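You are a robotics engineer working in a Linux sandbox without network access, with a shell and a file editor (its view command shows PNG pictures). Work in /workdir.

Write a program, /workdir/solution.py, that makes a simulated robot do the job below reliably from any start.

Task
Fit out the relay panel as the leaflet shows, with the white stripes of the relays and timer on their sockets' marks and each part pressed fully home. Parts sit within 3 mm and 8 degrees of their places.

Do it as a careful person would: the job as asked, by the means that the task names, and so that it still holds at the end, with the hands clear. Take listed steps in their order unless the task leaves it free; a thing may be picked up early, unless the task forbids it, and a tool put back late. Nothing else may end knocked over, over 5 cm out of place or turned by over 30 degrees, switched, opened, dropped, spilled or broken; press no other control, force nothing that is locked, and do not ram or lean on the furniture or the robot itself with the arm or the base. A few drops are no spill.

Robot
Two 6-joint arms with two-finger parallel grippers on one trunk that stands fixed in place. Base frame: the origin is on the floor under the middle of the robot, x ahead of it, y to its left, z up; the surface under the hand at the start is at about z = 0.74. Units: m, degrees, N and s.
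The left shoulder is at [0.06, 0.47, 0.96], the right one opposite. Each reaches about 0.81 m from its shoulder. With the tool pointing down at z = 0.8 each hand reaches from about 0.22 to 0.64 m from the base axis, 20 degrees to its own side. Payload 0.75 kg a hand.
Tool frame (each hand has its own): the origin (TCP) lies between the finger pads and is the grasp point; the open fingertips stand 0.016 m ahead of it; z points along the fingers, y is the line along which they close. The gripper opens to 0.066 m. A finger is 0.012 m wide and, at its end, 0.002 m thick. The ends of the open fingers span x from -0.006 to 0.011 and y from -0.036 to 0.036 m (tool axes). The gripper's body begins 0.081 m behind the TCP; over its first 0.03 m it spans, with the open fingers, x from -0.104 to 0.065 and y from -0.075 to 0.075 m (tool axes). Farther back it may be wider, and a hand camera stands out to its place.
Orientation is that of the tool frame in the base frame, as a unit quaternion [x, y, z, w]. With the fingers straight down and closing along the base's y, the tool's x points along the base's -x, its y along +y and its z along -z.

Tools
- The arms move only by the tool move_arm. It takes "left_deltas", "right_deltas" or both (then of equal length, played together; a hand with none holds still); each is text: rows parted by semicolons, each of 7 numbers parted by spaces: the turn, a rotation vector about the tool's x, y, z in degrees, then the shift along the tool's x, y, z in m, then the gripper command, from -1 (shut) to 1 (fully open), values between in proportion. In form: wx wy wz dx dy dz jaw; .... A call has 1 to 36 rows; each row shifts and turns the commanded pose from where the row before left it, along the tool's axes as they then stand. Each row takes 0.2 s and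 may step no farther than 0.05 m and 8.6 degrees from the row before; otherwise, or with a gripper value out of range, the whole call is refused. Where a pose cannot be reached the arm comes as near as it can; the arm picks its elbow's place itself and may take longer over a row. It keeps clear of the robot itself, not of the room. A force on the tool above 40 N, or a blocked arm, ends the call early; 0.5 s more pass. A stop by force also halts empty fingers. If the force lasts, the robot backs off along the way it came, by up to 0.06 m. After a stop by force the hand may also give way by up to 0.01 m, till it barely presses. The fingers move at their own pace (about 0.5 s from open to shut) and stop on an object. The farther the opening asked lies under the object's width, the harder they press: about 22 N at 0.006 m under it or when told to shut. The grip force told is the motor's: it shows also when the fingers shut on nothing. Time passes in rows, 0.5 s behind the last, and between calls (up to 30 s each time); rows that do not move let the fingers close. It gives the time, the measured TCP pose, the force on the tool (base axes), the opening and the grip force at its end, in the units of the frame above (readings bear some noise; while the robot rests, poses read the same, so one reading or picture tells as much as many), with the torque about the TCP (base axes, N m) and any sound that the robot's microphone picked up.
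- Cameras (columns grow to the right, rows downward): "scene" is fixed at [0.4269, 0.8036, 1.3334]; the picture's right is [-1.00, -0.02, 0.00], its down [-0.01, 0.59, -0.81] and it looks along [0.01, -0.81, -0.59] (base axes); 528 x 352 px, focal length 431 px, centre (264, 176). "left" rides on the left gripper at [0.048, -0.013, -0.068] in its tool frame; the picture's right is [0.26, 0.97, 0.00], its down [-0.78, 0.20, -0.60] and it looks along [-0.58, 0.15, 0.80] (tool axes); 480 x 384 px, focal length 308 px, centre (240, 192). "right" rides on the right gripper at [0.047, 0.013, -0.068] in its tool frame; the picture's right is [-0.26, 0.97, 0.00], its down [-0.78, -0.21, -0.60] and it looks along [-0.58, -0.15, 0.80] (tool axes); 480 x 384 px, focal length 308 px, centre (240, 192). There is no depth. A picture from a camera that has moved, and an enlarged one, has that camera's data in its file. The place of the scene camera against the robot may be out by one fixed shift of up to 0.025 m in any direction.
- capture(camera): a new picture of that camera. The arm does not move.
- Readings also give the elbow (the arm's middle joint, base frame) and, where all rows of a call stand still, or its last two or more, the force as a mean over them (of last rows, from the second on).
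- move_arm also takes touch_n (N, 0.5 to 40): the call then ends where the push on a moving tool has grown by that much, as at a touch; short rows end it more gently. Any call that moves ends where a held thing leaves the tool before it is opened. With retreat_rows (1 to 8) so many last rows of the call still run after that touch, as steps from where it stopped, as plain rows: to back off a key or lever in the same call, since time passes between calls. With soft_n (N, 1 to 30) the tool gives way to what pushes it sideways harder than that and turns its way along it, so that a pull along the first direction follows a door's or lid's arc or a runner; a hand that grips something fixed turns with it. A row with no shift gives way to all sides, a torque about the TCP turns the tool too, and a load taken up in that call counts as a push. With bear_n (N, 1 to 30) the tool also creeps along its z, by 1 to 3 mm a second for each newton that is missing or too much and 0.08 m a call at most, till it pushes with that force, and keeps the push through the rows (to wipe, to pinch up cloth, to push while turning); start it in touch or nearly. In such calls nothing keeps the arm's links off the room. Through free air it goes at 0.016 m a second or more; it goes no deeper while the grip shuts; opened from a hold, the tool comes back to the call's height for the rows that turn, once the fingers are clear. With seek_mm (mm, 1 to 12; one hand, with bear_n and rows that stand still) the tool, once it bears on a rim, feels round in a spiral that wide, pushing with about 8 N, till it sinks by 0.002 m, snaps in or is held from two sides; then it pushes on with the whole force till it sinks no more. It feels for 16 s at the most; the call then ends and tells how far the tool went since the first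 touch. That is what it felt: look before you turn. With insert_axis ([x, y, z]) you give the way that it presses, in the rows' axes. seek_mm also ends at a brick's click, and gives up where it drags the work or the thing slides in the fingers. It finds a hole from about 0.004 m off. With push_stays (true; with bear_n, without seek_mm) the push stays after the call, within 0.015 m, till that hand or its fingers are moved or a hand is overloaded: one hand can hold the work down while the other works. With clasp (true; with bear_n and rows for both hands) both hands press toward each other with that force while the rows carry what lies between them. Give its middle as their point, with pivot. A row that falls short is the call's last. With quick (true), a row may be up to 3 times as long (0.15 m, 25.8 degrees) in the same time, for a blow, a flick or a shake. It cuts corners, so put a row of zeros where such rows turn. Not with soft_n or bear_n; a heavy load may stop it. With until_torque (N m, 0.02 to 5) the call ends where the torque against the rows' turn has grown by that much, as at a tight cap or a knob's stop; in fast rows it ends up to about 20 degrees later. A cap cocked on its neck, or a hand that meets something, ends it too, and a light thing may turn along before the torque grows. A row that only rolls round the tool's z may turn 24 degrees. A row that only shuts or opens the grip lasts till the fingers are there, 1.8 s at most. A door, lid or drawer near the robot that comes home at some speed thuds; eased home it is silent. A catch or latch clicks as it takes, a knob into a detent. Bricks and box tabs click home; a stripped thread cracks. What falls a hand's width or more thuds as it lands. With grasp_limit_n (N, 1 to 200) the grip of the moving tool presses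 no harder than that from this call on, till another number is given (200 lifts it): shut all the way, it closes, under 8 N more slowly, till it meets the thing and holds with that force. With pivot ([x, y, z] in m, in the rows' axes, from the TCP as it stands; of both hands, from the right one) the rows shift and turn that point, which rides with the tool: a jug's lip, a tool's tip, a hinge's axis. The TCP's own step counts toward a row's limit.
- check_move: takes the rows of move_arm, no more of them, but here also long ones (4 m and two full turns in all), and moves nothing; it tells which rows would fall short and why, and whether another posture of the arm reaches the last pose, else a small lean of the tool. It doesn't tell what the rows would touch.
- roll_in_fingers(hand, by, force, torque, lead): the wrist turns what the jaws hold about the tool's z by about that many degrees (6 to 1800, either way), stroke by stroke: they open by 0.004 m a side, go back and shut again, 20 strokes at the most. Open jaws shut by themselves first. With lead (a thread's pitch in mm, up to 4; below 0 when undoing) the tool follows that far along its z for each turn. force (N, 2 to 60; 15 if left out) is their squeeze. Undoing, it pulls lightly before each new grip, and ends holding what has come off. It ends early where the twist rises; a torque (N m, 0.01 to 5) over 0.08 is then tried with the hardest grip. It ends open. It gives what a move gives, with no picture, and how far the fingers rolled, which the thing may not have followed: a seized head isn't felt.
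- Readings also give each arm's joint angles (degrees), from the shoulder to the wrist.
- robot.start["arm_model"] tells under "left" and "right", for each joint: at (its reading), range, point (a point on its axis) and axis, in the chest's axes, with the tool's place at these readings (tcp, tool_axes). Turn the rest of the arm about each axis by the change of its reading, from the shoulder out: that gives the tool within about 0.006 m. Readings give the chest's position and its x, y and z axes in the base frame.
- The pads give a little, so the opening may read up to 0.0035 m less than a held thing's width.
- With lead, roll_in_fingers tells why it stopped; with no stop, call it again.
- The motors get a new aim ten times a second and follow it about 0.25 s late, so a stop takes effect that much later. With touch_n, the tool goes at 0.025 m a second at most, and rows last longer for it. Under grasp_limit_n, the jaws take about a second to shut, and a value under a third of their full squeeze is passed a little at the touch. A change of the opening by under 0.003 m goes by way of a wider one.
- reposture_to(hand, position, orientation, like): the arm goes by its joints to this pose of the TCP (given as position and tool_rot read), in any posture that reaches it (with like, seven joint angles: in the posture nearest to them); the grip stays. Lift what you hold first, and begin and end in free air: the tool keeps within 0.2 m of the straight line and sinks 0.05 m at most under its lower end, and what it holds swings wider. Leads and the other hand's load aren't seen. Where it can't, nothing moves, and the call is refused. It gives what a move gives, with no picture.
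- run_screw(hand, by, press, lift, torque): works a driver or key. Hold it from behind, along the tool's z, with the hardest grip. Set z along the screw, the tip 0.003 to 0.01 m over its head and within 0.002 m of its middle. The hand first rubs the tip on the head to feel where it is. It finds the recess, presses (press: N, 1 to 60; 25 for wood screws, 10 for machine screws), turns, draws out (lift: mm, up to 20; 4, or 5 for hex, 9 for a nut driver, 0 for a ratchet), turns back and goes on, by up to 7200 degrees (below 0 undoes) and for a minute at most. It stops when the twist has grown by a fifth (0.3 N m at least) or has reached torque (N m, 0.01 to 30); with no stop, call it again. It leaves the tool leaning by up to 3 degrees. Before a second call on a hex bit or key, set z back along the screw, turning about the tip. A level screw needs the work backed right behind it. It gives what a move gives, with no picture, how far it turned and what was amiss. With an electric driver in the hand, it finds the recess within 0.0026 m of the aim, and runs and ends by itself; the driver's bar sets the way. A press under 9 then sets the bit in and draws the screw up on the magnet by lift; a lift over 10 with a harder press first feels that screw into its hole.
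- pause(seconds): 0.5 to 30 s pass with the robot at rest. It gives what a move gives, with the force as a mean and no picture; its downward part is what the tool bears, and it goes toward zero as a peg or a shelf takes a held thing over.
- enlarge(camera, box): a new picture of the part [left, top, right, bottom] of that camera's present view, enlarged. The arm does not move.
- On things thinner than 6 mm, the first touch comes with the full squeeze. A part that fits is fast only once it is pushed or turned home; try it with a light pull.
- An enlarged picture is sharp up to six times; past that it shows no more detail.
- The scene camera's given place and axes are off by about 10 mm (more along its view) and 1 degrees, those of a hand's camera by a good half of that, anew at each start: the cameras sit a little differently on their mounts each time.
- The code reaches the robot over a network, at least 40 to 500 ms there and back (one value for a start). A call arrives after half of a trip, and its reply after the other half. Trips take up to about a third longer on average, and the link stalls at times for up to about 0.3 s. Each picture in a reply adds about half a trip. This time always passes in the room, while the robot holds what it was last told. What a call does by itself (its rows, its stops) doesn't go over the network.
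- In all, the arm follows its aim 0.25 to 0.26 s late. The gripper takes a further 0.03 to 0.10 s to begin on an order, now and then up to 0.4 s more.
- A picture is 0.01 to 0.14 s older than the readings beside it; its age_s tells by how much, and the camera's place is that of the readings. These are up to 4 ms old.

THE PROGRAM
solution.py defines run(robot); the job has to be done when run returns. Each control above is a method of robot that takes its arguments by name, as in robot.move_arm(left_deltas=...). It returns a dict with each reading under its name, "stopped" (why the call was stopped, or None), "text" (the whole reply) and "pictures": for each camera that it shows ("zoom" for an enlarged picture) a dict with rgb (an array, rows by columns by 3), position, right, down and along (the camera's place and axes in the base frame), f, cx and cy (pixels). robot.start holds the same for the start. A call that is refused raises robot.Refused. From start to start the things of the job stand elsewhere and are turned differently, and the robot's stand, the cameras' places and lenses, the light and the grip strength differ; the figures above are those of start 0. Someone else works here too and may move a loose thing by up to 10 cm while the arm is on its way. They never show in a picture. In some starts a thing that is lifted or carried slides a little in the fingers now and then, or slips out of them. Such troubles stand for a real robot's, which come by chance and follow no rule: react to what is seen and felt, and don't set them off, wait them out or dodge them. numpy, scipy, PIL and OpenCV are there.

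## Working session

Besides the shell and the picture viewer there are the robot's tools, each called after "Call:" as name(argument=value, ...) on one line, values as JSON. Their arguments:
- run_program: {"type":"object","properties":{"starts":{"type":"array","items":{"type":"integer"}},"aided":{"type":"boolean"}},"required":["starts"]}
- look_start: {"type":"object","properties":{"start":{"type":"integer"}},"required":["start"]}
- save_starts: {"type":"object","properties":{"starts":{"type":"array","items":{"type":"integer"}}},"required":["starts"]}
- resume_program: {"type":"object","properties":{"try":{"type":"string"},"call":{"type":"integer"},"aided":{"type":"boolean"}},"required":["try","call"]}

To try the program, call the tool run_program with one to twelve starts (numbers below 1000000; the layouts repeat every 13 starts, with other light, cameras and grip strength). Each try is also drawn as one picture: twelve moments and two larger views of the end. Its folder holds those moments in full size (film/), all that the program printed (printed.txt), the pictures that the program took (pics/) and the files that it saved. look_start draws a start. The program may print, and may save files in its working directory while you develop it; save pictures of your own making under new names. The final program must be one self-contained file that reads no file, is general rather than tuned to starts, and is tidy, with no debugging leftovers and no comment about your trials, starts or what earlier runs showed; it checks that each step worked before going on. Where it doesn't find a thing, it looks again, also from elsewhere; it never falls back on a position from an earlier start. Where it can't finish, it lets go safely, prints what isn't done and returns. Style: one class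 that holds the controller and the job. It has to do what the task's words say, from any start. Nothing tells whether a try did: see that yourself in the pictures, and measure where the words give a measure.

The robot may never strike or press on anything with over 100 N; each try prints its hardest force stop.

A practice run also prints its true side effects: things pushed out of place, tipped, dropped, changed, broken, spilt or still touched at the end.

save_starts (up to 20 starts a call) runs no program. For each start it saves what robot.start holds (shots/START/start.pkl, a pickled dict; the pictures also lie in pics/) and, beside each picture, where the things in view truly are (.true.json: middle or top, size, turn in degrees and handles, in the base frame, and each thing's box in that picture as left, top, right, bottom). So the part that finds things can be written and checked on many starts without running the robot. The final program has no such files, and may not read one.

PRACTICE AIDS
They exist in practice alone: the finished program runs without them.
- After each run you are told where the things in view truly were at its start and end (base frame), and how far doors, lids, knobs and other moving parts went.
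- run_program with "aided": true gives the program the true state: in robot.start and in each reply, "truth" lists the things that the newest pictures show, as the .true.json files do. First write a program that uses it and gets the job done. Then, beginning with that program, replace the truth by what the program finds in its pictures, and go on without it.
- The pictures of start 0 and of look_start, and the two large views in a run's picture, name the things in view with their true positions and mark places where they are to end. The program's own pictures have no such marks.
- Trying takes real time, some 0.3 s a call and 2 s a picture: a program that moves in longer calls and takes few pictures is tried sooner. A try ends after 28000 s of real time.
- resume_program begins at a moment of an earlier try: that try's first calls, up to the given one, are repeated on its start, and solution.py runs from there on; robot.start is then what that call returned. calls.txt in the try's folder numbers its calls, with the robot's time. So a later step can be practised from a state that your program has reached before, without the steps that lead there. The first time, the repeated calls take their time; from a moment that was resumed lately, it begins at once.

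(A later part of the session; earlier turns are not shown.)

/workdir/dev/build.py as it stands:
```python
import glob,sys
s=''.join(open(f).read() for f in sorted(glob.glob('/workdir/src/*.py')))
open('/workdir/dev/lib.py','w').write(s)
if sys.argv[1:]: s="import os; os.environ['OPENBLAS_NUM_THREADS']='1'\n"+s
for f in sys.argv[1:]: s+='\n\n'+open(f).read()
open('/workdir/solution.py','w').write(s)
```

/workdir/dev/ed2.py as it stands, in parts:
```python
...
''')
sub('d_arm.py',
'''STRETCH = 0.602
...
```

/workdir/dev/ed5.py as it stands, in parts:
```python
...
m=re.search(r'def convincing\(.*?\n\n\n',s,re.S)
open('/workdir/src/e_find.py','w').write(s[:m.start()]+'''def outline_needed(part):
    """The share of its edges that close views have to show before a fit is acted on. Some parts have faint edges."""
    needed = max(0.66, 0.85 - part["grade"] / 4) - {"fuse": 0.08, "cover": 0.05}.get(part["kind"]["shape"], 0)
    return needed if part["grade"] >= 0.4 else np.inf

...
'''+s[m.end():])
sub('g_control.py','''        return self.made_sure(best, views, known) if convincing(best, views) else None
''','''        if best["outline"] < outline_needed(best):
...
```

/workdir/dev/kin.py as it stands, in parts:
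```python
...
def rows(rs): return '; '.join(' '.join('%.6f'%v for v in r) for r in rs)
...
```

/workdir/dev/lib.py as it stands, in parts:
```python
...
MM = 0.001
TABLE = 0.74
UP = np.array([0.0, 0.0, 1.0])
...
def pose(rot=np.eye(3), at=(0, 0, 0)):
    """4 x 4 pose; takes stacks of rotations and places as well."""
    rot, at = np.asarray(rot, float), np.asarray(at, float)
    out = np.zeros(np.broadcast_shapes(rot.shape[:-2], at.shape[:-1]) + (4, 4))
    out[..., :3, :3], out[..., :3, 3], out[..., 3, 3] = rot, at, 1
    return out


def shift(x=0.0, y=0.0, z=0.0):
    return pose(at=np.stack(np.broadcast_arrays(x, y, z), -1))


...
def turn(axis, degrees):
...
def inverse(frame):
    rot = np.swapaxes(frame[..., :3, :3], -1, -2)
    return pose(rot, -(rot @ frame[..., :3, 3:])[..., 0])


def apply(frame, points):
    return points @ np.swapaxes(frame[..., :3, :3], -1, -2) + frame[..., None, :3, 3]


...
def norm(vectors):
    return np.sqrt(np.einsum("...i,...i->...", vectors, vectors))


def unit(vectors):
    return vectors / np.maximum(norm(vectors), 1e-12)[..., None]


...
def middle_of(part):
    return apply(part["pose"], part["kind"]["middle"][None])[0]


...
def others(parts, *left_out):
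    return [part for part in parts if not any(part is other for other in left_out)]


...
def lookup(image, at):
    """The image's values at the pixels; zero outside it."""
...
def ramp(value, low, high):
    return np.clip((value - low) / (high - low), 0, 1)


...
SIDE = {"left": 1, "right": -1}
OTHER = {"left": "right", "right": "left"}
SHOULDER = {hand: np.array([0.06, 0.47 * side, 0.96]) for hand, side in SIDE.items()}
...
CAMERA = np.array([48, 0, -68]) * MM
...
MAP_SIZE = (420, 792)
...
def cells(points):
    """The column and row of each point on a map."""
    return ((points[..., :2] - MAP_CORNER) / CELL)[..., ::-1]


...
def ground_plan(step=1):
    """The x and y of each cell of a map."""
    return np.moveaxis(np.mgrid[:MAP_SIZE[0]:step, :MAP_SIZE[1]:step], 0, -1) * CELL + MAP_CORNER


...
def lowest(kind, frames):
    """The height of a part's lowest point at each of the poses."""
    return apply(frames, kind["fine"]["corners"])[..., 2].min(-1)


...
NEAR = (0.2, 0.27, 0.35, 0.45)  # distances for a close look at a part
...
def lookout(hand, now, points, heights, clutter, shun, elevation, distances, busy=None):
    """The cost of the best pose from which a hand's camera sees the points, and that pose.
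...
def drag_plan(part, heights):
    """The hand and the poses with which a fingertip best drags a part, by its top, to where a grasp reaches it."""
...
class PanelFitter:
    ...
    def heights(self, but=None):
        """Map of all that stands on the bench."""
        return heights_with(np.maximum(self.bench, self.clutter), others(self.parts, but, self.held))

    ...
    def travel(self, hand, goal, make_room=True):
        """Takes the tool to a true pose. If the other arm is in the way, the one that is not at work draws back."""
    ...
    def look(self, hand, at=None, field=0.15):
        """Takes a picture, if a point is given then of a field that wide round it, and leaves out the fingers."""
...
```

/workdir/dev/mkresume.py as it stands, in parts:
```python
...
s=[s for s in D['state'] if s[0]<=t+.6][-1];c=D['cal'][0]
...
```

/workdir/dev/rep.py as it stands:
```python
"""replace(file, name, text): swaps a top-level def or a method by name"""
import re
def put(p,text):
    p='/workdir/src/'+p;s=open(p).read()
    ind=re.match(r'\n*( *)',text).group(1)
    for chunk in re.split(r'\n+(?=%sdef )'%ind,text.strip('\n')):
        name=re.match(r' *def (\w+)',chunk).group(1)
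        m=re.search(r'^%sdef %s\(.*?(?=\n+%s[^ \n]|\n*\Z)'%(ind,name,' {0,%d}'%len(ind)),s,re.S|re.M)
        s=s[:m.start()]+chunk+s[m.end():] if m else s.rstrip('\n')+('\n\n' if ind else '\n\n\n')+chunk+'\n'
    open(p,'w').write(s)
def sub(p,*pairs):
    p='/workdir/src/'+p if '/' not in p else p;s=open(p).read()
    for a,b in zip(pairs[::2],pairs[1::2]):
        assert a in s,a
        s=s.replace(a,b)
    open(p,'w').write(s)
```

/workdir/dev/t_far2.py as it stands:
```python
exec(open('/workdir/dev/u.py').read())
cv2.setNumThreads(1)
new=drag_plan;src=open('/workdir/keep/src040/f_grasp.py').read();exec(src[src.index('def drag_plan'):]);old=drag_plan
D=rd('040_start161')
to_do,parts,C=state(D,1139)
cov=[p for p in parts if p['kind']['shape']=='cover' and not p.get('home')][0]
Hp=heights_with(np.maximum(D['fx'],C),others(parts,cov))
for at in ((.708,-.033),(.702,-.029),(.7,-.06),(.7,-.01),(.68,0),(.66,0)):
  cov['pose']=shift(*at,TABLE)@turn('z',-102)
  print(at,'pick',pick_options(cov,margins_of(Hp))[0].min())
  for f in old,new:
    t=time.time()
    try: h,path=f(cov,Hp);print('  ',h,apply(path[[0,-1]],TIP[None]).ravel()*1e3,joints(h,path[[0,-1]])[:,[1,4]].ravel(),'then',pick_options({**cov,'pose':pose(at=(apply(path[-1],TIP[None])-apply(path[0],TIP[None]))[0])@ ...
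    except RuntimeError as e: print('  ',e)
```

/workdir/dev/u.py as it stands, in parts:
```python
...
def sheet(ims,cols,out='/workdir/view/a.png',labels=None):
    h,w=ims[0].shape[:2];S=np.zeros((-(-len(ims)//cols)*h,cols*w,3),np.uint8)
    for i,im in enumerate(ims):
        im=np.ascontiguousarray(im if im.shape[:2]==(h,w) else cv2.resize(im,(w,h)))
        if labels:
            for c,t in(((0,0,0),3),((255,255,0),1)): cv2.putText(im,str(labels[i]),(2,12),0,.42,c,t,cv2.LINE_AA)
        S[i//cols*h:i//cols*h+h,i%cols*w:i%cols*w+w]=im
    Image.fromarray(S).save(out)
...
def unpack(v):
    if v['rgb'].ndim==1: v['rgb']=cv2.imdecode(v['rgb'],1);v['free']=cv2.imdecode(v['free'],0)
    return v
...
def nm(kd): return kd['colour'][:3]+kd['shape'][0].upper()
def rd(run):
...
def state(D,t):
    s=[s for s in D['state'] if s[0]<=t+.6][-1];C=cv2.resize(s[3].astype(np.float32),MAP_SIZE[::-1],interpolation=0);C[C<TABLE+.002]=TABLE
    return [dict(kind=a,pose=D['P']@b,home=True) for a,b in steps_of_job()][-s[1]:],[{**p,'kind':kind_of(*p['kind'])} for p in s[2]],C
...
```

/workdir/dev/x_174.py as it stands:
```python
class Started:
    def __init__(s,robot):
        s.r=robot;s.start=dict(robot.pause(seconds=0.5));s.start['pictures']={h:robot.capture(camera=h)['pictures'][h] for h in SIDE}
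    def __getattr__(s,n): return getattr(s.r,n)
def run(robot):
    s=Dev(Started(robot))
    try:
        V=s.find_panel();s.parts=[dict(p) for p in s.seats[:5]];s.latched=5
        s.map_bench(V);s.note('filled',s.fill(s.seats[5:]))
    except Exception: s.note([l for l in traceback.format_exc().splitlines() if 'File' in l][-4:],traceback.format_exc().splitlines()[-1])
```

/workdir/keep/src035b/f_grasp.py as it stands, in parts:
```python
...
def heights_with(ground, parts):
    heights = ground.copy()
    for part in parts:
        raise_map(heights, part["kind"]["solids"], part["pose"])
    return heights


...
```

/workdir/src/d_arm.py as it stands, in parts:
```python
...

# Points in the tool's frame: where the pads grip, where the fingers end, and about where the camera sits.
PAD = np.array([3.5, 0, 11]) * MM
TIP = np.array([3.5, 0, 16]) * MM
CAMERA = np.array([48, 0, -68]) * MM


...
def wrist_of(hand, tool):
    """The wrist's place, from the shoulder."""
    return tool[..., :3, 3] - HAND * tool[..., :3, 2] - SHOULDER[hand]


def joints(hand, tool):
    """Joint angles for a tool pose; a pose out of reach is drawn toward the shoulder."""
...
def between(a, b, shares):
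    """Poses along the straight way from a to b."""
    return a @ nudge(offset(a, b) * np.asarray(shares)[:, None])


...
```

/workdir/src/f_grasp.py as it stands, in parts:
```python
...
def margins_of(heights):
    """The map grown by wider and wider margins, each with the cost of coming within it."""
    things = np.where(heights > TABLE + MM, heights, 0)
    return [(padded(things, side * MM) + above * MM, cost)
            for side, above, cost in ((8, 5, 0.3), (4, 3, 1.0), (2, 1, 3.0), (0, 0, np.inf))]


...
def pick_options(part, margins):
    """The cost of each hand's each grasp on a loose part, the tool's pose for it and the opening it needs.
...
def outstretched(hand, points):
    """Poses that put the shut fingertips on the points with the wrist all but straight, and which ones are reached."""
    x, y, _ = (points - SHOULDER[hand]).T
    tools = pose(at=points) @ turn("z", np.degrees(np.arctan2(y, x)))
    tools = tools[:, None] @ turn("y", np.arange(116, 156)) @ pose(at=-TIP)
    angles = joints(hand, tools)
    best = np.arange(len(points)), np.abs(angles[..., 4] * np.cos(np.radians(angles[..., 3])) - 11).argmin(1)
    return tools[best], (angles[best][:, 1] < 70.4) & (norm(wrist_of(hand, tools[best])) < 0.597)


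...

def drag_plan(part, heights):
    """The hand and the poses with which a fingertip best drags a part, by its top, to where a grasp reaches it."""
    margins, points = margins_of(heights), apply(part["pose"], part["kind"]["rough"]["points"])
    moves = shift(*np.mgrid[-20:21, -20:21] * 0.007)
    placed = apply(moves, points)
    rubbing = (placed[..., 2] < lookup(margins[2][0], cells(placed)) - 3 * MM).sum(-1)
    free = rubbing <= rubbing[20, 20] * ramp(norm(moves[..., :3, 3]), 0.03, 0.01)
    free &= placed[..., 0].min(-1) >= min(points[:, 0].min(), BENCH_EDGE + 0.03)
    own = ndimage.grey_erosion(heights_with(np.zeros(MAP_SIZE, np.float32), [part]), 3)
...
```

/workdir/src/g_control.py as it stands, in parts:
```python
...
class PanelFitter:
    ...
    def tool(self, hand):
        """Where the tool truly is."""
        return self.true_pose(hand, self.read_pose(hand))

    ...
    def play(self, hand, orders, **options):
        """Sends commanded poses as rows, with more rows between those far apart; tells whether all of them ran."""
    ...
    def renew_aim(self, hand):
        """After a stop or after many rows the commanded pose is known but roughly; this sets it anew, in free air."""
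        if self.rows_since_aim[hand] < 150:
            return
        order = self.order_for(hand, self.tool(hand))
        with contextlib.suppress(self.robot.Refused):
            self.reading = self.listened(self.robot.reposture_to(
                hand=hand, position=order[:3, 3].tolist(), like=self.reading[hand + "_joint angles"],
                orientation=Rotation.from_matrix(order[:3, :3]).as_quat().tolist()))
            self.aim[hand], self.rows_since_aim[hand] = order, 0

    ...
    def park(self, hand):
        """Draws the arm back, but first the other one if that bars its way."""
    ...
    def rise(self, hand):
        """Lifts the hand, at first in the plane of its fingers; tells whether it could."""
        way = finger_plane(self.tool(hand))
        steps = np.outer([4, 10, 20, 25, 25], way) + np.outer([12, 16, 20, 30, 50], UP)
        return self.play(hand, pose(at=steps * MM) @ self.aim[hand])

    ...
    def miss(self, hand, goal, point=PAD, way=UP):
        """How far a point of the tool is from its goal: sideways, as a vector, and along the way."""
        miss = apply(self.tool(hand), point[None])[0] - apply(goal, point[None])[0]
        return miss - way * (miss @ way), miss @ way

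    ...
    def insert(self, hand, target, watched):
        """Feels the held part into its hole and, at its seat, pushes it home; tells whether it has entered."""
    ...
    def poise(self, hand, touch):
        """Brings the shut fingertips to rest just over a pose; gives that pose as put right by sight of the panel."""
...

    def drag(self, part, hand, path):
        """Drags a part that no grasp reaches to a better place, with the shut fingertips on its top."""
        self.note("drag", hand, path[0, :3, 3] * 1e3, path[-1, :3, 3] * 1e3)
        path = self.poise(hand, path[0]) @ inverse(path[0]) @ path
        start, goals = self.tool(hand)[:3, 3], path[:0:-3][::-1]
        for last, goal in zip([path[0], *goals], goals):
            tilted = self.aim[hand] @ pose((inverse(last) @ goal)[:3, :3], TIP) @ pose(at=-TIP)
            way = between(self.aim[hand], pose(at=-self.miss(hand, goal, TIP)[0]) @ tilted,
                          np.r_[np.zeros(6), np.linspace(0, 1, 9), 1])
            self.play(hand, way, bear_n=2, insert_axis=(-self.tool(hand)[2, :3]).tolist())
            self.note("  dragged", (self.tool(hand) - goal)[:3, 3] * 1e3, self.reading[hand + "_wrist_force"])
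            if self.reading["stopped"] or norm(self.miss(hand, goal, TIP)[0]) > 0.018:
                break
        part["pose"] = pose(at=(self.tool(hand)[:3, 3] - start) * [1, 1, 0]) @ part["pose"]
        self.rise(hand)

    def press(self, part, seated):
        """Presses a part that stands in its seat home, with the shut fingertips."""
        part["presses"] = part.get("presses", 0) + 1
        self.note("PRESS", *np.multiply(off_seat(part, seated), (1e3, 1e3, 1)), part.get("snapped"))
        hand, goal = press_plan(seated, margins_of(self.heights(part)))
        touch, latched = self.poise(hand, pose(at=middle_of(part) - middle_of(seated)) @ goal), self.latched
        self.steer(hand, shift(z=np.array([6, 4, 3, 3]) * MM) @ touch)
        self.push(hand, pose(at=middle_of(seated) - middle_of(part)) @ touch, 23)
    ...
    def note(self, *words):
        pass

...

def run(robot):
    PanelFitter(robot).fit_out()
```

View /workdir/runs/042_start174/film.png

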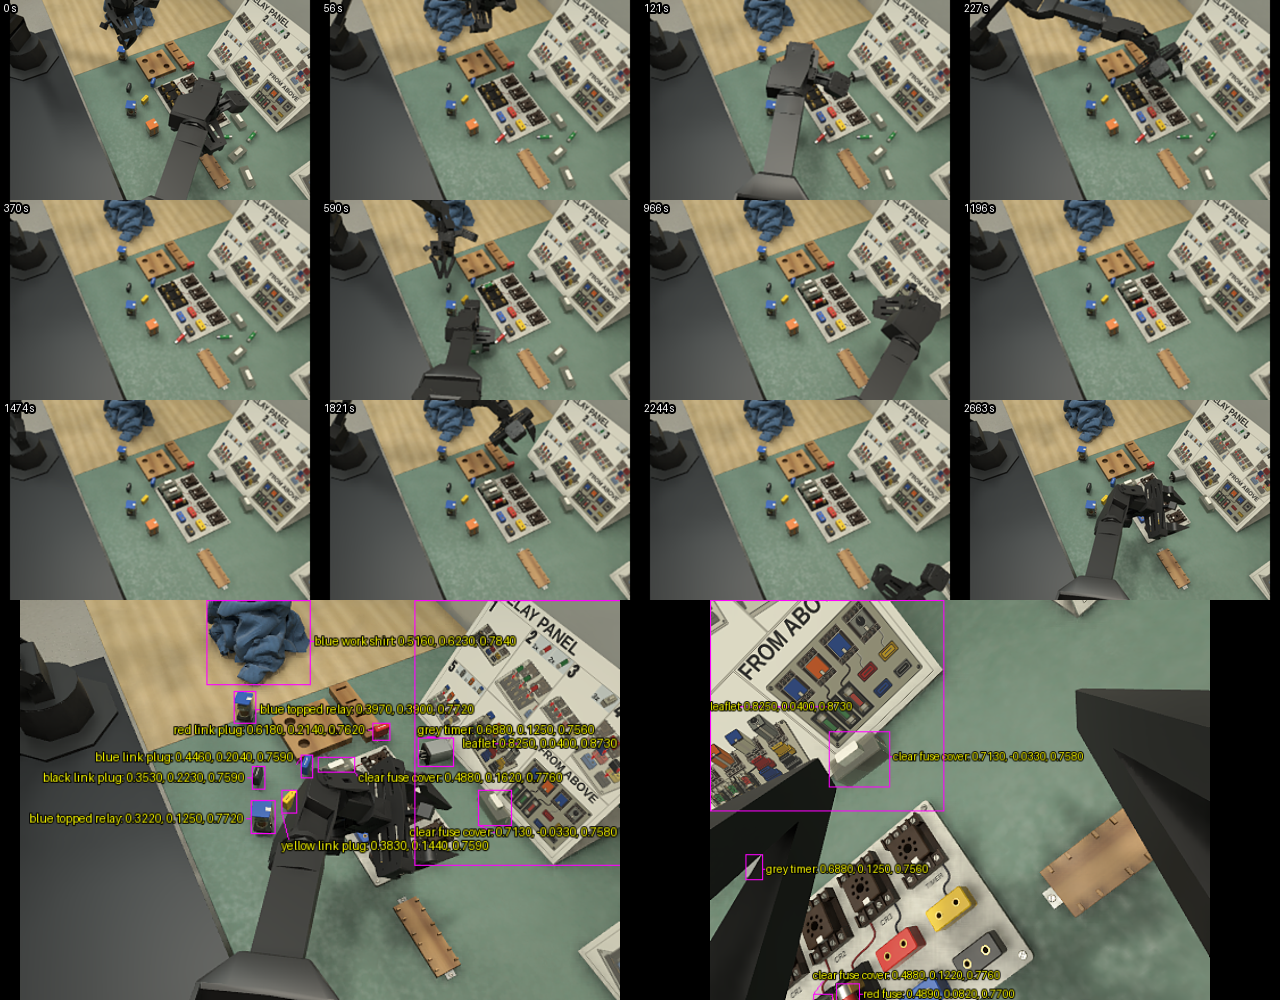

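```bash
cd /workdir; cat > /tmp/p.py <<'E'
exec(open('/workdir/dev/rep.py').read())
sub('d_arm.py','''where the fingers end, and about where the camera sits.''','''where the fingers end, that end's edge, and the camera.''',
'''TIP = np.array([3.5, 0, 16]) * MM
''','''TIP = np.array([3.5, 0, 16]) * MM
NAIL = np.array([8, 0, 16]) * MM
''')
sub('f_grasp.py','np.arange(116, 156)) @ pose(at=-TIP)','np.arange(116, 156)) @ pose(at=-NAIL)','- 11).argmin','- 10).argmin')
put('g_control.py','''
    def drag(self, part, hand, path):
        """Drags a part that no grasp reaches to a better place, with the shut fingertips on its top.

        Far out the shoulder can't go lower, so there the push leans inward.
        """
        self.note("drag", hand, path[0, :3, 3] * 1e3, path[-1, :3, 3] * 1e3)
        inward = -0.65 * ramp(joints(hand, path[0])[1], 66, 69) * unit(wrist_of(hand, path[0]) * [1, 1, 0])
        touch = pose(at=-0.01 * inward) @ path[0]
        path = self.poise(hand, touch) @ inverse(touch) @ path
        start, goals = self.tool(hand)[:3, 3], path[:0:-3][::-1]
        for last, goal in zip([path[0], *goals], goals):
            tilted = self.aim[hand] @ pose((inverse(last) @ goal)[:3, :3], TIP) @ pose(at=-TIP)
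            end = pose(at=-self.miss(hand, goal, TIP)[0] - 0.01 * inward) @ tilted
            self.play(hand, between(self.aim[hand], end, np.r_[np.zeros(7), np.linspace(0, 1, 9), 1]), bear_n=2,
                      insert_axis=(unit(inward - UP) @ self.tool(hand)[:3, :3]).tolist())
            self.note("  dragged", (self.tool(hand) - goal)[:3, 3] * 1e3, self.reading[hand + "_wrist_force"])
            if self.reading["stopped"] or norm(self.miss(hand, goal, TIP)[0]) > 0.018:
                break
            inward = np.zeros(3)
        part["pose"] = pose(at=(self.tool(hand)[:3, 3] - start) * [1, 1, 0]) @ part["pose"]
        self.rise(hand)
''')
sub('/workdir/dev/x_174.py','def run(robot):','LIMIT=2250\ndef run(robot):')
E
python3 /tmp/p.py; python3 dev/t_far2.py;  python3 dev/build.py dev/x_base.py dev/x_174.py
```

```text
(0.708, -0.033) pick inf
   no grasp and no fingertip reaches the part
   right [ 694.05  -54.66  768.07  610.86 -138.27  767.31] [70.33 10.15 48.57 10.18] then 1.1 1.4s
(0.702, -0.029) pick inf
   no grasp and no fingertip reaches the part
   right [ 690.04  -48.64  768.07  586.   -153.2   767.13] [70.32 10.14 44.59 10.48] then 0.5 1.6s
(0.7, -0.06) pick inf
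   right [ 694.   -84.   764.3  638.  -196.   764.3] [68.54 21.41 49.11 14.72] then 0.9 1.2s
   right [ 694.   -84.   764.3  631.  -203.   764.3] [68.54 21.41 47.88 15.27] then 0.8 2.0s
(0.7, -0.01) pick inf
   no grasp and no fingertip reaches the part
   no grasp and no fingertip reaches the part
(0.68, 0) pick inf
   no grasp and no fingertip reaches the part
   right [667.97 -18.54 768.07 619.58 -88.24 767.54] [70.09  9.89 53.76  9.6 ] then 2.1 1.3s
(0.66, 0) pick inf
   left [654.   24.  764.3 633.   -4.  764.3] [68.81 20.71 69.3  21.72] then 4.1 0.1s
   left [659.87  -1.47 780.22 639.36  61.33 779.85] [70.08 10.74 57.73 10.29] then 1.6 1.2s
```

Call:
resume_program(try="041_start174", call=572, aided=true)

```text
start 174: the program ran to its end; ended at 2565 s after 461 calls; force stops 0; side effects: none; picture: runs/043_start174/film.png
truly, at the start (base frame, m): blue topped relay middle [0.322, 0.125, 0.772], turned 57.0 degrees; orange relay middle [0.354, 0.022, 0.772], turned 92.0 degrees; blue topped relay middle [0.397, 0.39, 0.772], turned 51.0 degrees; grey timer middle [0.688, 0.125, 0.756], turned 177.0 degrees; green fuse middle [0.648, -0.148, 0.747], turned -70.0 degrees; green fuse middle [0.564, -0.107, 0.747], turned 65.0 degrees; red fuse middle [0.428, -0.045, 0.752], turned 104.0 degrees; clear fuse cover middle [0.563, -0.179, 0.758], turned 102.0 degrees; clear fuse cover middle [0.641, -0.079, 0.758], turned 178.0 degrees; clear fuse cover middle [0.544, -0.255, 0.758], turned 167.0 degrees; red link plug middle [0.618, 0.214, 0.762], turned 0.0 degrees; yellow link plug middle [0.383, 0.144, 0.759], turned 27.0 degrees; blue link plug middle [0.446, 0.204, 0.759], turned 46.0 degrees; black link plug middle [0.353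, 0.223, 0.759], turned 50.0 degrees
truly, at the end (base frame, m): blue topped relay middle [0.322, 0.125, 0.772], turned 57.0 degrees; orange relay middle [0.354, 0.022, 0.772], turned 92.0 degrees; blue topped relay middle [0.397, 0.39, 0.772], turned 51.0 degrees; grey timer middle [0.688, 0.125, 0.756], turned 177.0 degrees; green fuse middle [0.489, 0.162, 0.77], turned -90.0 degrees; green fuse middle [0.489, 0.122, 0.77], turned -90.0 degrees; red fuse middle [0.489, 0.082, 0.77], turned -90.0 degrees; clear fuse cover middle [0.488, 0.122, 0.776], turned -90.0 degrees; clear fuse cover middle [0.711, -0.034, 0.758], turned 171.0 degrees; clear fuse cover middle [0.488, 0.162, 0.776], turned 90.0 degrees; red link plug middle [0.618, 0.214, 0.762], turned 0.0 degrees; yellow link plug middle [0.383, 0.144, 0.759], turned 27.0 degrees; blue link plug middle [0.446, 0.204, 0.759], turned 46.0 degrees; black link plug middle [0.353, 0.223, 0.759], turned 50.0 degrees; grey arc cover middle [0.5, -0.52, 0.83], turned -90.0 degrees; white coil retainer middle [0.5, -0.52, 0.79], turned -90.0 degrees
fuse cover: the arm fell short
fuse cover: the arm fell short
```

```bash
cd /workdir; grep -v "aligned\|sight\|settle\| pass " runs/043_start174/log.txt | cut -c1-170 | awk '/==== MOVE/{f=1} f' | head -70
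```

```text
1735 ==== MOVE grey cover inf None [702.2 -30.4 757.6] call 124 cpu 81 real 341
1735 drag right [680.5 -55. 779.7] [ 599.9 -136.5 781.5]
1759 stop None []
1759 dragged [ -7.4 -0.4 -12.8] [7.2, 5.5, -1.3]
1763 stop None []
1763 dragged [ 3.1 5.2 -13.2] [8.3, 6.3, 2.6]
1767 stop None []
1767 dragged [ -2.2 3.3 -13.6] [7.4, 6.2, 3.7]
1771 stop None []
1771 dragged [ -2.7 1.4 -13.9] [6.8, 6.1, 3.9]
1788 inspect [54, 55] greC g 0.05 o 0.30 moved [-25.7 20.2 17.9] 137 err [-116.9 -65. 17.5] tilt 0 118 yaw 169.00 17 
1857 inspect [61, 62] greC g 0.54 o 0.57 moved [-2.2 18.9 5.9] 178 err [-132.2 42.8 7.2] tilt 0 97 yaw 169.00 -86 
1896 inspect [63, 64] greC g 0.78 o 0.63 moved [ 7.1 11.4 5.9] 172 err [ 52.8 -30.5 -9.8] tilt 0 85 yaw -90.00 0 
1905 inspect [65, 66] greC g 0.67 o 0.55 moved [12.6 -7.8 -4.1] 91 err [ 46.9 -91.7 -6.8] tilt 0 92 yaw 169.00 3 
1914 inspect [67, 68] greC g 0.48 o 0.56 moved [-21.1 23.8 3.3] 175 err [ 92.3 7.8 -15.5] tilt 0 77 yaw 90.00 -93 
1925 inspect [69, 70] greC g 0.69 o 0.59 moved [ -1.5 -22.9 -1.2] 178 err [ 54.6 -0.6 -10.8] tilt 0 82 yaw -90.00 -32 
1959 inspect [71, 72] greC g 0.30 o 0.34 moved [-18.6 9. -6.7] 57 err [ -29.4 -158.5 -20.9] tilt 0 89 yaw -90.00 80 
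1975 inspect [73, 74] greC g 0.46 o 0.57 moved [-15.2 17.8 4.1] 63 err [ 37.2 -143.2 -9.4] tilt 0 45 yaw -90.00 0 
2180 inspect [99, 100] greC g 1.19 o 0.78 moved [-0.7 -0.4 0.1] 0 err [-0.4 -0.9 -1.4] tilt 0 0 yaw 169.00 -11 
2180 ==== MOVE grey cover inf None [703.5 -31.6 756.6] call 261 cpu 185 real 717
2180 drag right [680.5 -57. 778.5] [ 599.9 -138.5 780.3]
2206 stop None []
2206 dragged [-14.9 3.7 -20. ] [6.9, 7.3, -2.3]
2211 stop None []
2211 dragged [ 3.6 8.7 -22.7] [6.4, 6.1, 4.0]
2214 stop None ["right hand out of reach, approached as far as the arm can: row 15 (row 15: the arm can't take that pose from this posture; short by 0.001 m and 0.0 degre
2214 dragged [ 8.8 8.4 -12.7] [6.6, 6.1, 3.3]
2218 stop None []
2218 dragged [ -1.2 -1.5 -12.7] [5.5, 6.4, 2.8]
2220 STOPPED None ["right hand out of reach, approached as far as the arm can: row 3 (row 3: the arm can't take that pose from this posture; short by 0.011 m and 0.0 degr
2230 STOPPED None ['right hand out of reach, approached as far as the arm can: row 4 (row 4: joint 4 at its end (1 is at the shoulder); short by 0.015 m and 7.0 degrees)'
2232 STOPPED None ['right hand out of reach, approached as far as the arm can: row 2 (row 2: joint 4 at its end (1 is at the shoulder); short by 0.013 m and 8.0 degrees)'
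2233 STOPPED None ['right hand out of reach, approached as far as the arm can: row 2 (row 2: joint 4 at its end (1 is at the shoulder); short by 0.012 m and 8.0 degrees)'
2233 inspect [102] greC g 0.24 o 0.43 moved [-21.8 22.1 21.5] 105 err [-111.9 -66.5 20.1] tilt 0 97 yaw 171.00 -89 
2236 STOPPED None ['right hand out of reach, approached as far as the arm can: row 3 (row 3: joint 4 at its end (1 is at the shoulder); short by 0.034 m and 5.0 degrees)'
2238 STOPPED None ['right hand out of reach, approached as far as the arm can: row 2 (row 2: joint 4 at its end (1 is at the shoulder); short by 0.02 m and 5.0 degrees)']
2240 STOPPED None ['right hand out of reach, approached as far as the arm can: row 2 (row 2: joint 4 at its end (1 is at the shoulder); short by 0.028 m and 5.0 degrees)'
2244 STOPPED None ['right hand out of reach, approached as far as the arm can: row 2 (row 2: joint 4 at its end (1 is at the shoulder); short by 0.017 m and 7.0 degrees)'
2246 STOPPED None ['right hand out of reach, approached as far as the arm can: row 2 (row 2: joint 4 at its end (1 is at the shoulder); short by 0.017 m and 6.0 degrees)'
2248 STOPPED None ['right hand out of reach, approached as far as the arm can: row 2 (row 2: joint 4 at its end (1 is at the shoulder); short by 0.017 m and 7.0 degrees)'
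2250 STOPPED None ['right hand out of reach, approached as far as the arm can: row 2 (row 2: joint 4 at its end (1 is at the shoulder); short by 0.017 m and 7.0 degrees)'
2251 STOPPED None ['right hand out of reach, approached as far as the arm can: row 2 (row 2: joint 4 at its end (1 is at the shoulder); short by 0.016 m and 7.0 degrees)'
2253 STOPPED None ['right hand out of reach, approached as far as the arm can: row 2 (row 2: joint 4 at its end (1 is at the shoulder); short by 0.017 m and 7.0 degrees)'
2255 STOPPED None ['right hand out of reach, approached as far as the arm can: row 2 (row 2: joint 4 at its end (1 is at the shoulder); short by 0.017 m and 7.0 degrees)'
2257 STOPPED None ['right hand out of reach, approached as far as the arm can: row 2 (row 2: joint 4 at its end (1 is at the shoulder); short by 0.017 m and 7.0 degrees)'
2259 STOPPED None ['right hand out of reach, approached as far as the arm can: row 2 (row 2: joint 4 at its end (1 is at the shoulder); short by 0.016 m and 7.0 degrees)'
2264 STOPPED None ['right hand out of reach, approached as far as the arm can: row 16 (row 16: joint 4 at its end (1 is at the shoulder); short by 0.015 m and 7.0 degrees
2266 STOPPED None ['right hand out of reach, approached as far as the arm can: row 8 (row 8: joint 4 at its end (1 is at the shoulder); short by 0.007 m and 4.0 degrees)'
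2269 STOPPED None ['right hand out of reach, approached as far as the arm can: row 5 (row 5: joint 4 at its end (1 is at the shoulder); short by 0.012 m and 7.0 degrees)'
2269 OUTER MISHAP the arm fell short
2359 STOPPED None ['right hand out of reach, approached as far as the arm can: row 2 (row 2: joint 4 at its end (1 is at the shoulder); short by 0.023 m and 7.0 degrees)'
2361 STOPPED None ['right hand out of reach, approached as far as the arm can: row 2 (row 2: joint 4 at its end (1 is at the shoulder); short by 0.023 m and 8.0 degrees)'
2363 STOPPED None ['right hand out of reach, approached as far as the arm can: row 2 (row 2: joint 4 at its end (1 is at the shoulder); short by 0.021 m and 8.0 degrees)'
2367 STOPPED None ['right hand out of reach, approached as far as the arm can: row 14 (row 14: joint 6 at its end (1 is at the shoulder); short by 0.003 m and 3.0 degrees
2369 STOPPED None ['right hand out of reach, approached as far as the arm can: row 2 (row 2: joint 6 at its end (1 is at the shoulder); short by 0.006 m and 6.0 degrees)'
2371 STOPPED None ['right hand out of reach, approached as far as the arm can: row 1 (row 1: joint 6 at its end (1 is at the shoulder); short by 0.003 m and 3.0 degrees)'
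2372 STOPPED None ['right hand out of reach, approached as far as the arm can: row 1 (row 1: joint 6 at its end (1 is at the shoulder); short by 0.003 m and 3.0 degrees)'
2374 STOPPED None ['right hand out of reach, approached as far as the arm can: row 1 (row 1: joint 6 at its end (1 is at the shoulder); short by 0.003 m and 3.0 degrees)'
2375 STOPPED None ['right hand out of reach, approached as far as the arm can: row 1 (row 1: joint 6 at its end (1 is at the shoulder); short by 0.003 m and 3.0 degrees)'
2377 STOPPED None ['right hand out of reach, approached as far as the arm can: row 1 (row 1: joint 6 at its end (1 is at the shoulder); short by 0.005 m and 3.0 degrees)'
2379 STOPPED None ['right hand out of reach, approached as far as the arm can: row 1 (row 1: joint 6 at its end (1 is at the shoulder); short by 0.006 m and 2.0 degrees)'
2380 STOPPED None ['right hand out of reach, approached as far as the arm can: row 1 (row 1: joint 6 at its end (1 is at the shoulder); short by 0.006 m and 3.0 degrees)'
2382 STOPPED None ['right hand out of reach, approached as far as the arm can: row 1 (row 1: joint 6 at its end (1 is at the shoulder); short by 0.003 m and 3.0 degrees)'
2384 STOPPED None ['right hand out of reach, approached as far as the arm can: row 1 (row 1: joint 6 at its end (1 is at the shoulder); short by 0.003 m and 3.0 degrees)'
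2385 STOPPED None ['right hand out of reach, approached as far as the arm can: row 2 (row 2: joint 6 at its end (1 is at the shoulder); short by 0.006 m and 6.0 degrees)'
2389 STOPPED None ['right hand out of reach, approached as far as the arm can: row 11 (row 11: joint 4 at its end (1 is at the shoulder); short by 0.003 m and 8.0 degrees
2391 STOPPED None ['right hand out of reach, approached as far as the arm can: row 3 (row 3: joint 4 at its end (1 is at the shoulder); short by 0.003 m and 5.0 degrees)'
2393 STOPPED None ['right hand out of reach, approached as far as the arm can: row 3 (row 3: joint 4 at its end (1 is at the shoulder); short by 0.004 m and 7.0 degrees)'
2395 STOPPED None ['right hand out of reach, approached as far as the arm can: row 2 (row 2: joint 4 at its end (1 is at the shoulder); short by 0.01 m and 8.0 degrees)']
2396 STOPPED None ['right hand out of reach, approached as far as the arm can: row 2 (row 2: joint 4 at its end (1 is at the shoulder); short by 0.009 m and 8.0 degrees)'
```

```bash
cd /workdir
cat > dev/x_e1.py <<'E'
def go_on(s,to_do):
    part=[p for p in s.parts if p['kind']['shape']=='cover' and not p.get('home')][0]
    hand,path=drag_plan(part,s.heights(part));o=OTHER[hand]
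    inward=-0.65*unit(wrist_of(hand,path[0])*[1,1,0]);touch=pose(at=-0.01*inward)@path[0]
    s.at_work=hand;s.travel(hand,shift(z=.06)@touch)
    pts=apply(path[0],TIP[None])+np.array([[0,0,0],[0,0,-.003],[0,0,.005]])
    cost,goal=lookout(o,s.tool(o),pts,s.heights(),s.clutter,apply(path[0],CAMERA[None]),25,NEAR+(0.6,),(path[0],0))
    s.note('look',cost);s.travel(o,goal)
    t=s.poise(hand,touch);s.note('corr',(t-touch)[:3,3]*1e3);path=t@inverse(touch)@path
    def snap(w):
        s.note(w,(apply(s.tool(hand),NAIL[None])-apply(path[0],NAIL[None]))*1e3,s.reading[hand+'_wrist_force'],s.reading[hand+'_joint angles'],s.n)
        s.look(o,pts[0],.1);s.look(hand,pts[0],.08)
    snap('poised')
    s.play(hand,[s.aim[hand]]*8,bear_n=2,insert_axis=(unit(inward-UP)@s.tool(hand)[:3,:3]).tolist());snap('touch')
    for k in range(3):
        s.play(hand,pose(at=np.outer([0,0,.25,.5,.75,1,1],unit(inward)*.006))@s.aim[hand],bear_n=2,insert_axis=(-s.tool(hand)[2,:3]).tolist());snap('drag')
E
python3 dev/mkresume.py 043_start174 1735 dev/x_e1.py
```

```text
state at 1734.8
698 1734.8 s move_arm

699 1734.9 s enlarge
```

Call:
resume_program(try="043_start174", call=699, aided=true)

```text
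start 174: the program ran to its end; ended at 1771 s after 29 calls; force stops 0; side effects: none; picture: runs/044_start174/film.png
truly, at the start (base frame, m): blue topped relay middle [0.322, 0.125, 0.772], turned 57.0 degrees; orange relay middle [0.354, 0.022, 0.772], turned 92.0 degrees; blue topped relay middle [0.397, 0.39, 0.772], turned 51.0 degrees; grey timer middle [0.688, 0.125, 0.756], turned 177.0 degrees; green fuse middle [0.648, -0.148, 0.747], turned -70.0 degrees; green fuse middle [0.564, -0.107, 0.747], turned 65.0 degrees; red fuse middle [0.428, -0.045, 0.752], turned 104.0 degrees; clear fuse cover middle [0.563, -0.179, 0.758], turned 102.0 degrees; clear fuse cover middle [0.641, -0.079, 0.758], turned 178.0 degrees; clear fuse cover middle [0.544, -0.255, 0.758], turned 167.0 degrees; red link plug middle [0.618, 0.214, 0.762], turned 0.0 degrees; yellow link plug middle [0.383, 0.144, 0.759], turned 27.0 degrees; blue link plug middle [0.446, 0.204, 0.759], turned 46.0 degrees; black link plug middle [0.353, 0.223, 0.759], turned 50.0 degrees
truly, at the end (base frame, m): blue topped relay middle [0.322, 0.125, 0.772], turned 57.0 degrees; orange relay middle [0.354, 0.022, 0.772], turned 92.0 degrees; blue topped relay middle [0.397, 0.39, 0.772], turned 51.0 degrees; grey timer middle [0.688, 0.125, 0.756], turned 177.0 degrees; green fuse middle [0.489, 0.162, 0.77], turned -90.0 degrees; green fuse middle [0.489, 0.122, 0.77], turned -90.0 degrees; red fuse middle [0.489, 0.082, 0.77], turned -90.0 degrees; clear fuse cover middle [0.488, 0.122, 0.776], turned -90.0 degrees; clear fuse cover middle [0.71, -0.034, 0.758], turned 169.0 degrees; clear fuse cover middle [0.488, 0.162, 0.776], turned 90.0 degrees; red link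 plug middle [0.618, 0.214, 0.762], turned 0.0 degrees; yellow link plug middle [0.383, 0.144, 0.759], turned 27.0 degrees; blue link plug middle [0.446, 0.204, 0.759], turned 46.0 degrees; black link plug middle [0.353, 0.223, 0.759], turned 50.0 degrees; leaflet middle [0.825, 0.04, 0.873], turned -88.0 degrees
```

```bash
cd /workdir; grep -v "aligned\|sight\| pass " runs/044_start174/log.txt | cut -c1-200; cat > /tmp/v.py <<'E'
exec(open('/workdir/dev/u.py').read())
D=rd(sys.argv[1]);V=[unpack(v) for v in D['view'][-10:]]
for v in V[::2]: print([(t['centre'],t['yaw']) for t in v['truth'] if 'cover' in t['name'] and t['centre'][0]>.6])
sheet([cv2.resize(v['rgb'],(320,256)) for v in V[::2]+V[1::2]],5)
E
python3 /tmp/v.py 044_start174
```

```text
1746 look -1.92
1757 settle [ 0.6 -1.3 0. ] 6.69 [ 0.1 -0.2 0.1]
1758 settle [3.1 0.8 0. ] 13.81 [ 0.1 -1. 0.2]
1760 settle [4.6 1.9 0. ] 15.58 [ 0.2 -2.1 0.1]
1760 settle [3.7 3. 0. ] 12.30 [ 0.2 -2.9 -0.1]
1761 corr [ 0. -0. 0.]
1761 poised [[ 7.6 6.2 15.6]] [1.3, 0.8, 1.8] [33.8, 70.5, 0.0, 41.2, -2.5, 6.5, 0.3] 1
1764 stop None []
1764 touch [[ 1.6 -0.9 -0.2]] [7.6, 3.9, 5.7] [33.6, 69.6, 0.0, 47.0, 0.6, 0.5, -3.3] 3
1766 stop None []
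1766 drag [[-1.9 1.8 4.6]] [1.0, 0.7, 0.9] [33.9, 68.5, 0.0, 50.6, 0.3, -1.2, -3.0] 5
1768 stop None []
1768 drag [[ -7.1 -1.9 -11.1]] [-2.6, -2.2, 5.3] [33.8, 69.2, 0.0, 52.5, -1.8, -4.0, -0.9] 7
1771 stop None []
1771 drag [[ -8.8 -4.9 -10. ]] [9.0, 5.8, 4.7] [33.7, 68.4, 0.0, 54.6, -1.4, -6.0, -0.7] 9
1771 END cpu 3 real 44 home 5
[([0.708, -0.033, 0.758], 168.0)]
[([0.709, -0.033, 0.758], 168.0)]
[([0.71, -0.034, 0.758], 169.0)]
[([0.71, -0.034, 0.758], 169.0)]
[([0.71, -0.034, 0.758], 169.0)]
```

View /workdir/view/a.png

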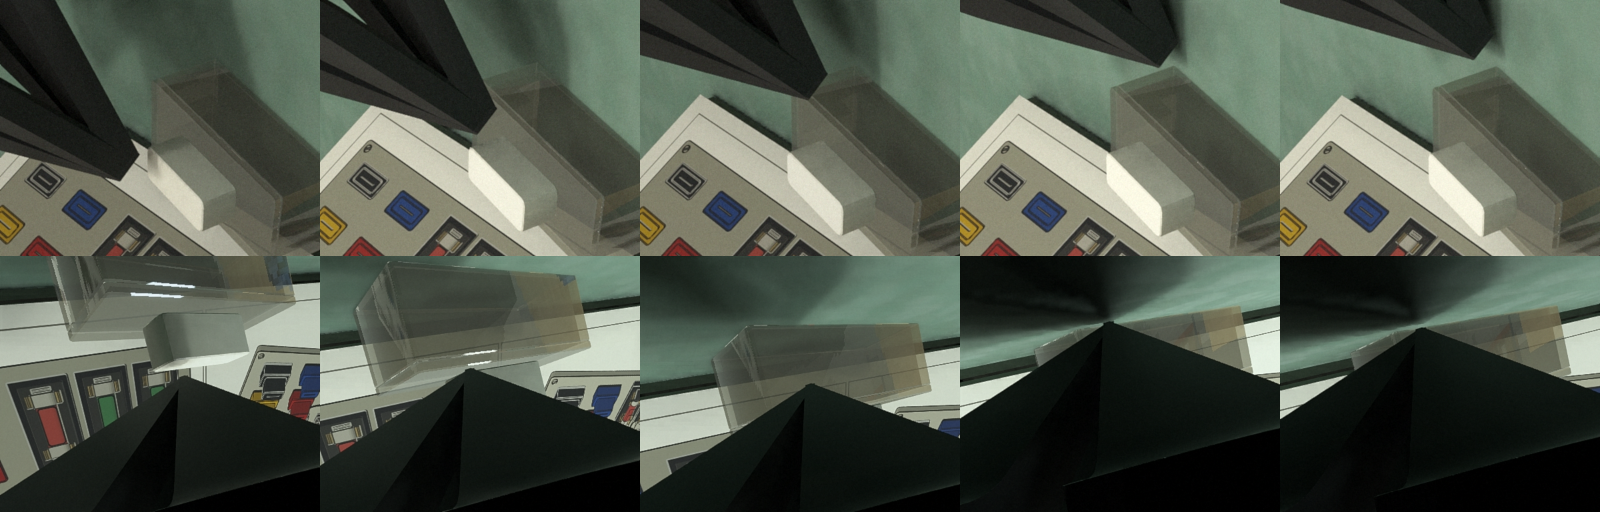

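```bash
cd /workdir; cat > dev/t_cov.py <<'E'
exec(open('/workdir/dev/u.py').read())
cv2.setNumThreads(1)
src=open('/workdir/keep/src040/f_grasp.py').read();exec(src[src.index('def drag_plan'):]);old=drag_plan
rng=np.random.default_rng(1);n=0;rows=[]
for k in range(157,170):
    D=rd(('038' if k==157 else '040')+'_start%d'%k);to_do,parts,C=state(D,D['state'][0][0])
    for p in parts:
        H=heights_with(np.maximum(D['fx'],C),others(parts,p));M=None;c=0
        for _ in range(200):
            a,d=rng.uniform(0,6.283),rng.uniform(.05,.1);m=pose(at=middle_of(p))
            T=shift(d*np.cos(a),d*np.sin(a))@m@turn('z',rng.uniform(-20,20))@inverse(m)@p['pose'];T=shift(z=TABLE-lowest(p['kind'],T))@T
            q={**p,'pose':T};X=apply(T,p['kind']['rough']['points'])
            if lookup(H,cells(X)).max()>TABLE+MM or X[:,0].min()<.24: continue
            c+=1;n+=1
            r=min(norm(middle_of(q)[:2]-SHOULDER[h][:2]) for h in SIDE)
            if r>.70:
                M=M or margins_of(H)
                if pick_options(q,M)[0].min()==np.inf:
                    own=ndimage.grey_erosion(heights_with(np.zeros(MAP_SIZE,np.float32),[q]),5);top=np.c_[ground_plan()[own>0],own[own>0]+MM]
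                    new=any(outstretched(h,top)[1].any() for h in SIDE)
                    try: old(q,H);o=True
                    except RuntimeError: o=False
                    rows.append((k%13,nm(p['kind']),o,new))
            if c==20: break
from collections import Counter
print(n,Counter(r[2:] for r in rows));print(Counter(r for r in rows if not r[2]))
E
time python3 dev/t_cov.py
```

```text
3532 Counter({(True, True): 97, (False, True): 24, (False, False): 20})
Counter({(7, 'redF', False, True): 5, (0, 'greF', False, False): 5, (1, 'yelP', False, True): 4, (2, 'greC', False, True): 3, (2, 'greF', False, True): 3, (6, 'redP', False, False): 3, (10, 'blaP', False, True): 3, (1, 'yelP', False, False): 2, (2, 'greC', False, False): 2, (2, 'greF', False, False): 2, (5, 'greC', False, True): 2, (10, 'blaP', False, False): 2, (1, 'redP', False, False): 1, (3, 'yelP', False, True): 1, (6, 'redP', False, True): 1, (11, 'yelP', False, False): 1, (12, 'yelP', False, False): 1, (0, 'greF', False, True): 1, (0, 'blaP', False, True): 1, (0, 'blaP', False, False): 1})
real	2m0.536s
user	1m58.927s
sys	0m0.886s
```

```bash
cd /workdir
diff -rq keep/src040 keep/src041; cp keep/src040/f_grasp.py keep/src040/d_arm.py src/
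cat > /tmp/p.py <<'E'
exec(open('/workdir/dev/rep.py').read())
put('g_control.py','''
    def drag(self, part, hand, path):
        """Drags a part that no grasp reaches to a better place, with the shut fingertips on its top."""
        self.note("drag", hand, path[0, :3, 3] * 1e3, path[-1, :3, 3] * 1e3)
        path = self.poise(hand, path[0]) @ inverse(path[0]) @ path
        start = self.tool(hand)[:3, 3]
        for goal in path[:0:-3][::-1]:
            way = np.outer(np.r_[np.zeros(6), np.linspace(0, 1, 9), 1], -self.miss(hand, goal, TIP)[0])
            self.play(hand, pose(at=way) @ self.aim[hand], bear_n=2, insert_axis=(-self.tool(hand)[2, :3]).tolist())
            self.note("  dragged", (self.tool(hand) - goal)[:3, 3] * 1e3, self.reading[hand + "_wrist_force"])
            if self.reading["stopped"] or norm(self.miss(hand, goal, TIP)[0]) > 0.018:
                break
        part["pose"] = pose(at=(self.tool(hand)[:3, 3] - start) * [1, 1, 0]) @ part["pose"]
        self.rise(hand)
''')
sub('g_control.py','like=self.reading[hand + "_joint angles"],','like=np.insert(joints(hand, order), 2, 0).tolist(),')
E
python3 /tmp/p.py; diff -r keep/src040 src
cat > dev/x_e1.py <<'E'
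def go_on(s,to_do):
    s.note(s.reading['right_joint angles'],s.reading['right_position'])
    s.renew_aim('right');s.note(s.reading['right_joint angles'],s.reading['right_position'],s.rows_since_aim)
    s.park('right');s.note(s.reading['right_joint angles'],s.reading['right_position'])
E
python3 dev/mkresume.py 043_start174 2180 dev/x_e1.py >/dev/null; awk '$2>2215 && $2<2234' runs/043_start174/calls.txt
```

```text
diff -r keep/src040/g_control.py src/g_control.py
108c108
<                 hand=hand, position=order[:3, 3].tolist(), like=self.reading[hand + "_joint angles"],
---
>                 hand=hand, position=order[:3, 3].tolist(), like=np.insert(joints(hand, order), 2, 0).tolist(),
561c561
<     def drag(self, part):
---
>     def drag(self, part, hand, path):
563d562
<         hand, path = drag_plan(part, self.heights(part))
614a614,615
>             if move["cost"] == np.inf:
>                 move["drag"] = drag_plan(part, self.heights(part))
618,619c619,620
<             elif move["cost"] == np.inf:
<                 self.drag(part)
---
>             elif "drag" in move:
>                 self.drag(part, *move["drag"])
648,649c649,653
<         """Works at the first of these seats till a part is seen to be home in it; tells whether one is."""
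<         seated, searches = to_do[0], self.searches
---
>         """Works at the first of these seats till a part is seen to be home in it; tells whether one is.
> 
>         Where there is no part for it, or no way to go on, the bench is looked over again.
>         """
>         seated, searches, stuck = to_do[0], self.searches, False
659c663,664
<             if not attempts_left or not (loose or self.searches < searches + 3):
---
>             look_again, stuck = stuck or not loose, False
>             if not attempts_left or (look_again and self.searches >= searches + 3):
663,665c668
<                 if loose:
<                     self.advance(to_do, part)
<                 else:
---
>                 if look_again:
666a670,671
>                 else:
>                     self.advance(to_do, part)
669a675
>                 stuck = True
850 2218.4 s move_arm
851 2219.6 s move_arm
852 2220.9 s reposture_to
853 2226.3 s move_arm
854 2227.9 s move_arm
855 2228.0 s enlarge
856 2229.6 s move_arm
857 2230.4 s reposture_to
858 2231.5 s move_arm
859 2232.2 s reposture_to
860 2233.2 s move_arm
```

Call:
resume_program(try="043_start174", call=856)

```text
start 174: the program ran to its end; ended at 2242 s after 5 calls; force stops 0; side effects: none; picture: runs/045_start174/film.png
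truly, at the start (base frame, m): blue topped relay middle [0.322, 0.125, 0.772], turned 57.0 degrees; orange relay middle [0.354, 0.022, 0.772], turned 92.0 degrees; blue topped relay middle [0.397, 0.39, 0.772], turned 51.0 degrees; grey timer middle [0.688, 0.125, 0.756], turned 177.0 degrees; green fuse middle [0.648, -0.148, 0.747], turned -70.0 degrees; green fuse middle [0.564, -0.107, 0.747], turned 65.0 degrees; red fuse middle [0.428, -0.045, 0.752], turned 104.0 degrees; clear fuse cover middle [0.563, -0.179, 0.758], turned 102.0 degrees; clear fuse cover middle [0.641, -0.079, 0.758], turned 178.0 degrees; clear fuse cover middle [0.544, -0.255, 0.758], turned 167.0 degrees; red link plug middle [0.618, 0.214, 0.762], turned 0.0 degrees; yellow link plug middle [0.383, 0.144, 0.759], turned 27.0 degrees; blue link plug middle [0.446, 0.204, 0.759], turned 46.0 degrees; black link plug middle [0.353, 0.223, 0.759], turned 50.0 degrees
truly, at the end (base frame, m): blue topped relay middle [0.322, 0.125, 0.772], turned 57.0 degrees; orange relay middle [0.354, 0.022, 0.772], turned 92.0 degrees; blue topped relay middle [0.397, 0.39, 0.772], turned 51.0 degrees; grey timer middle [0.688, 0.125, 0.756], turned 177.0 degrees; green fuse middle [0.489, 0.162, 0.77], turned -90.0 degrees; green fuse middle [0.489, 0.122, 0.77], turned -90.0 degrees; red fuse middle [0.489, 0.082, 0.77], turned -90.0 degrees; clear fuse cover middle [0.488, 0.122, 0.776], turned -90.0 degrees; clear fuse cover middle [0.711, -0.034, 0.758], turned 171.0 degrees; clear fuse cover middle [0.488, 0.162, 0.776], turned 90.0 degrees; red link plug middle [0.618, 0.214, 0.762], turned 0.0 degrees; yellow link plug middle [0.383, 0.144, 0.759], turned 27.0 degrees; blue link plug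 middle [0.446, 0.204, 0.759], turned 46.0 degrees; black link plug middle [0.353, 0.223, 0.759], turned 50.0 degrees; grey arc cover middle [0.5, -0.52, 0.83], turned -90.0 degrees; red armature middle [0.5, -0.52, 0.812], turned -90.0 degrees
```

```bash
cd /workdir; cut -c1-220 runs/045_start174/log.txt
```

```text
2231 [29.4, 46.5, 0.0, 61.9, -175.2, -53.4, 39.8] [0.581, -0.1605, 0.8393]
2236 [29.7, 48.1, 0.0, 62.4, 4.4, 53.3, -139.9] [0.5749, -0.1621, 0.8195] {'left': inf, 'right': 0}
2242 [-0.1, -34.4, 0.0, 115.3, -0.2, 88.1, -2.6] [0.2739, -0.4711, 1.0926]
2242 END cpu 1 real 10 home 5
```

```bash
cd /workdir; sed -i "s/LIMIT=2250/LIMIT=9000/; s/s.note('filled',s.fill(s.seats\[5:\]))/s.work(s.seats[5:])/" dev/x_174.py; python3 dev/build.py dev/x_base.py dev/x_174.py
```

```text
(no output)
```

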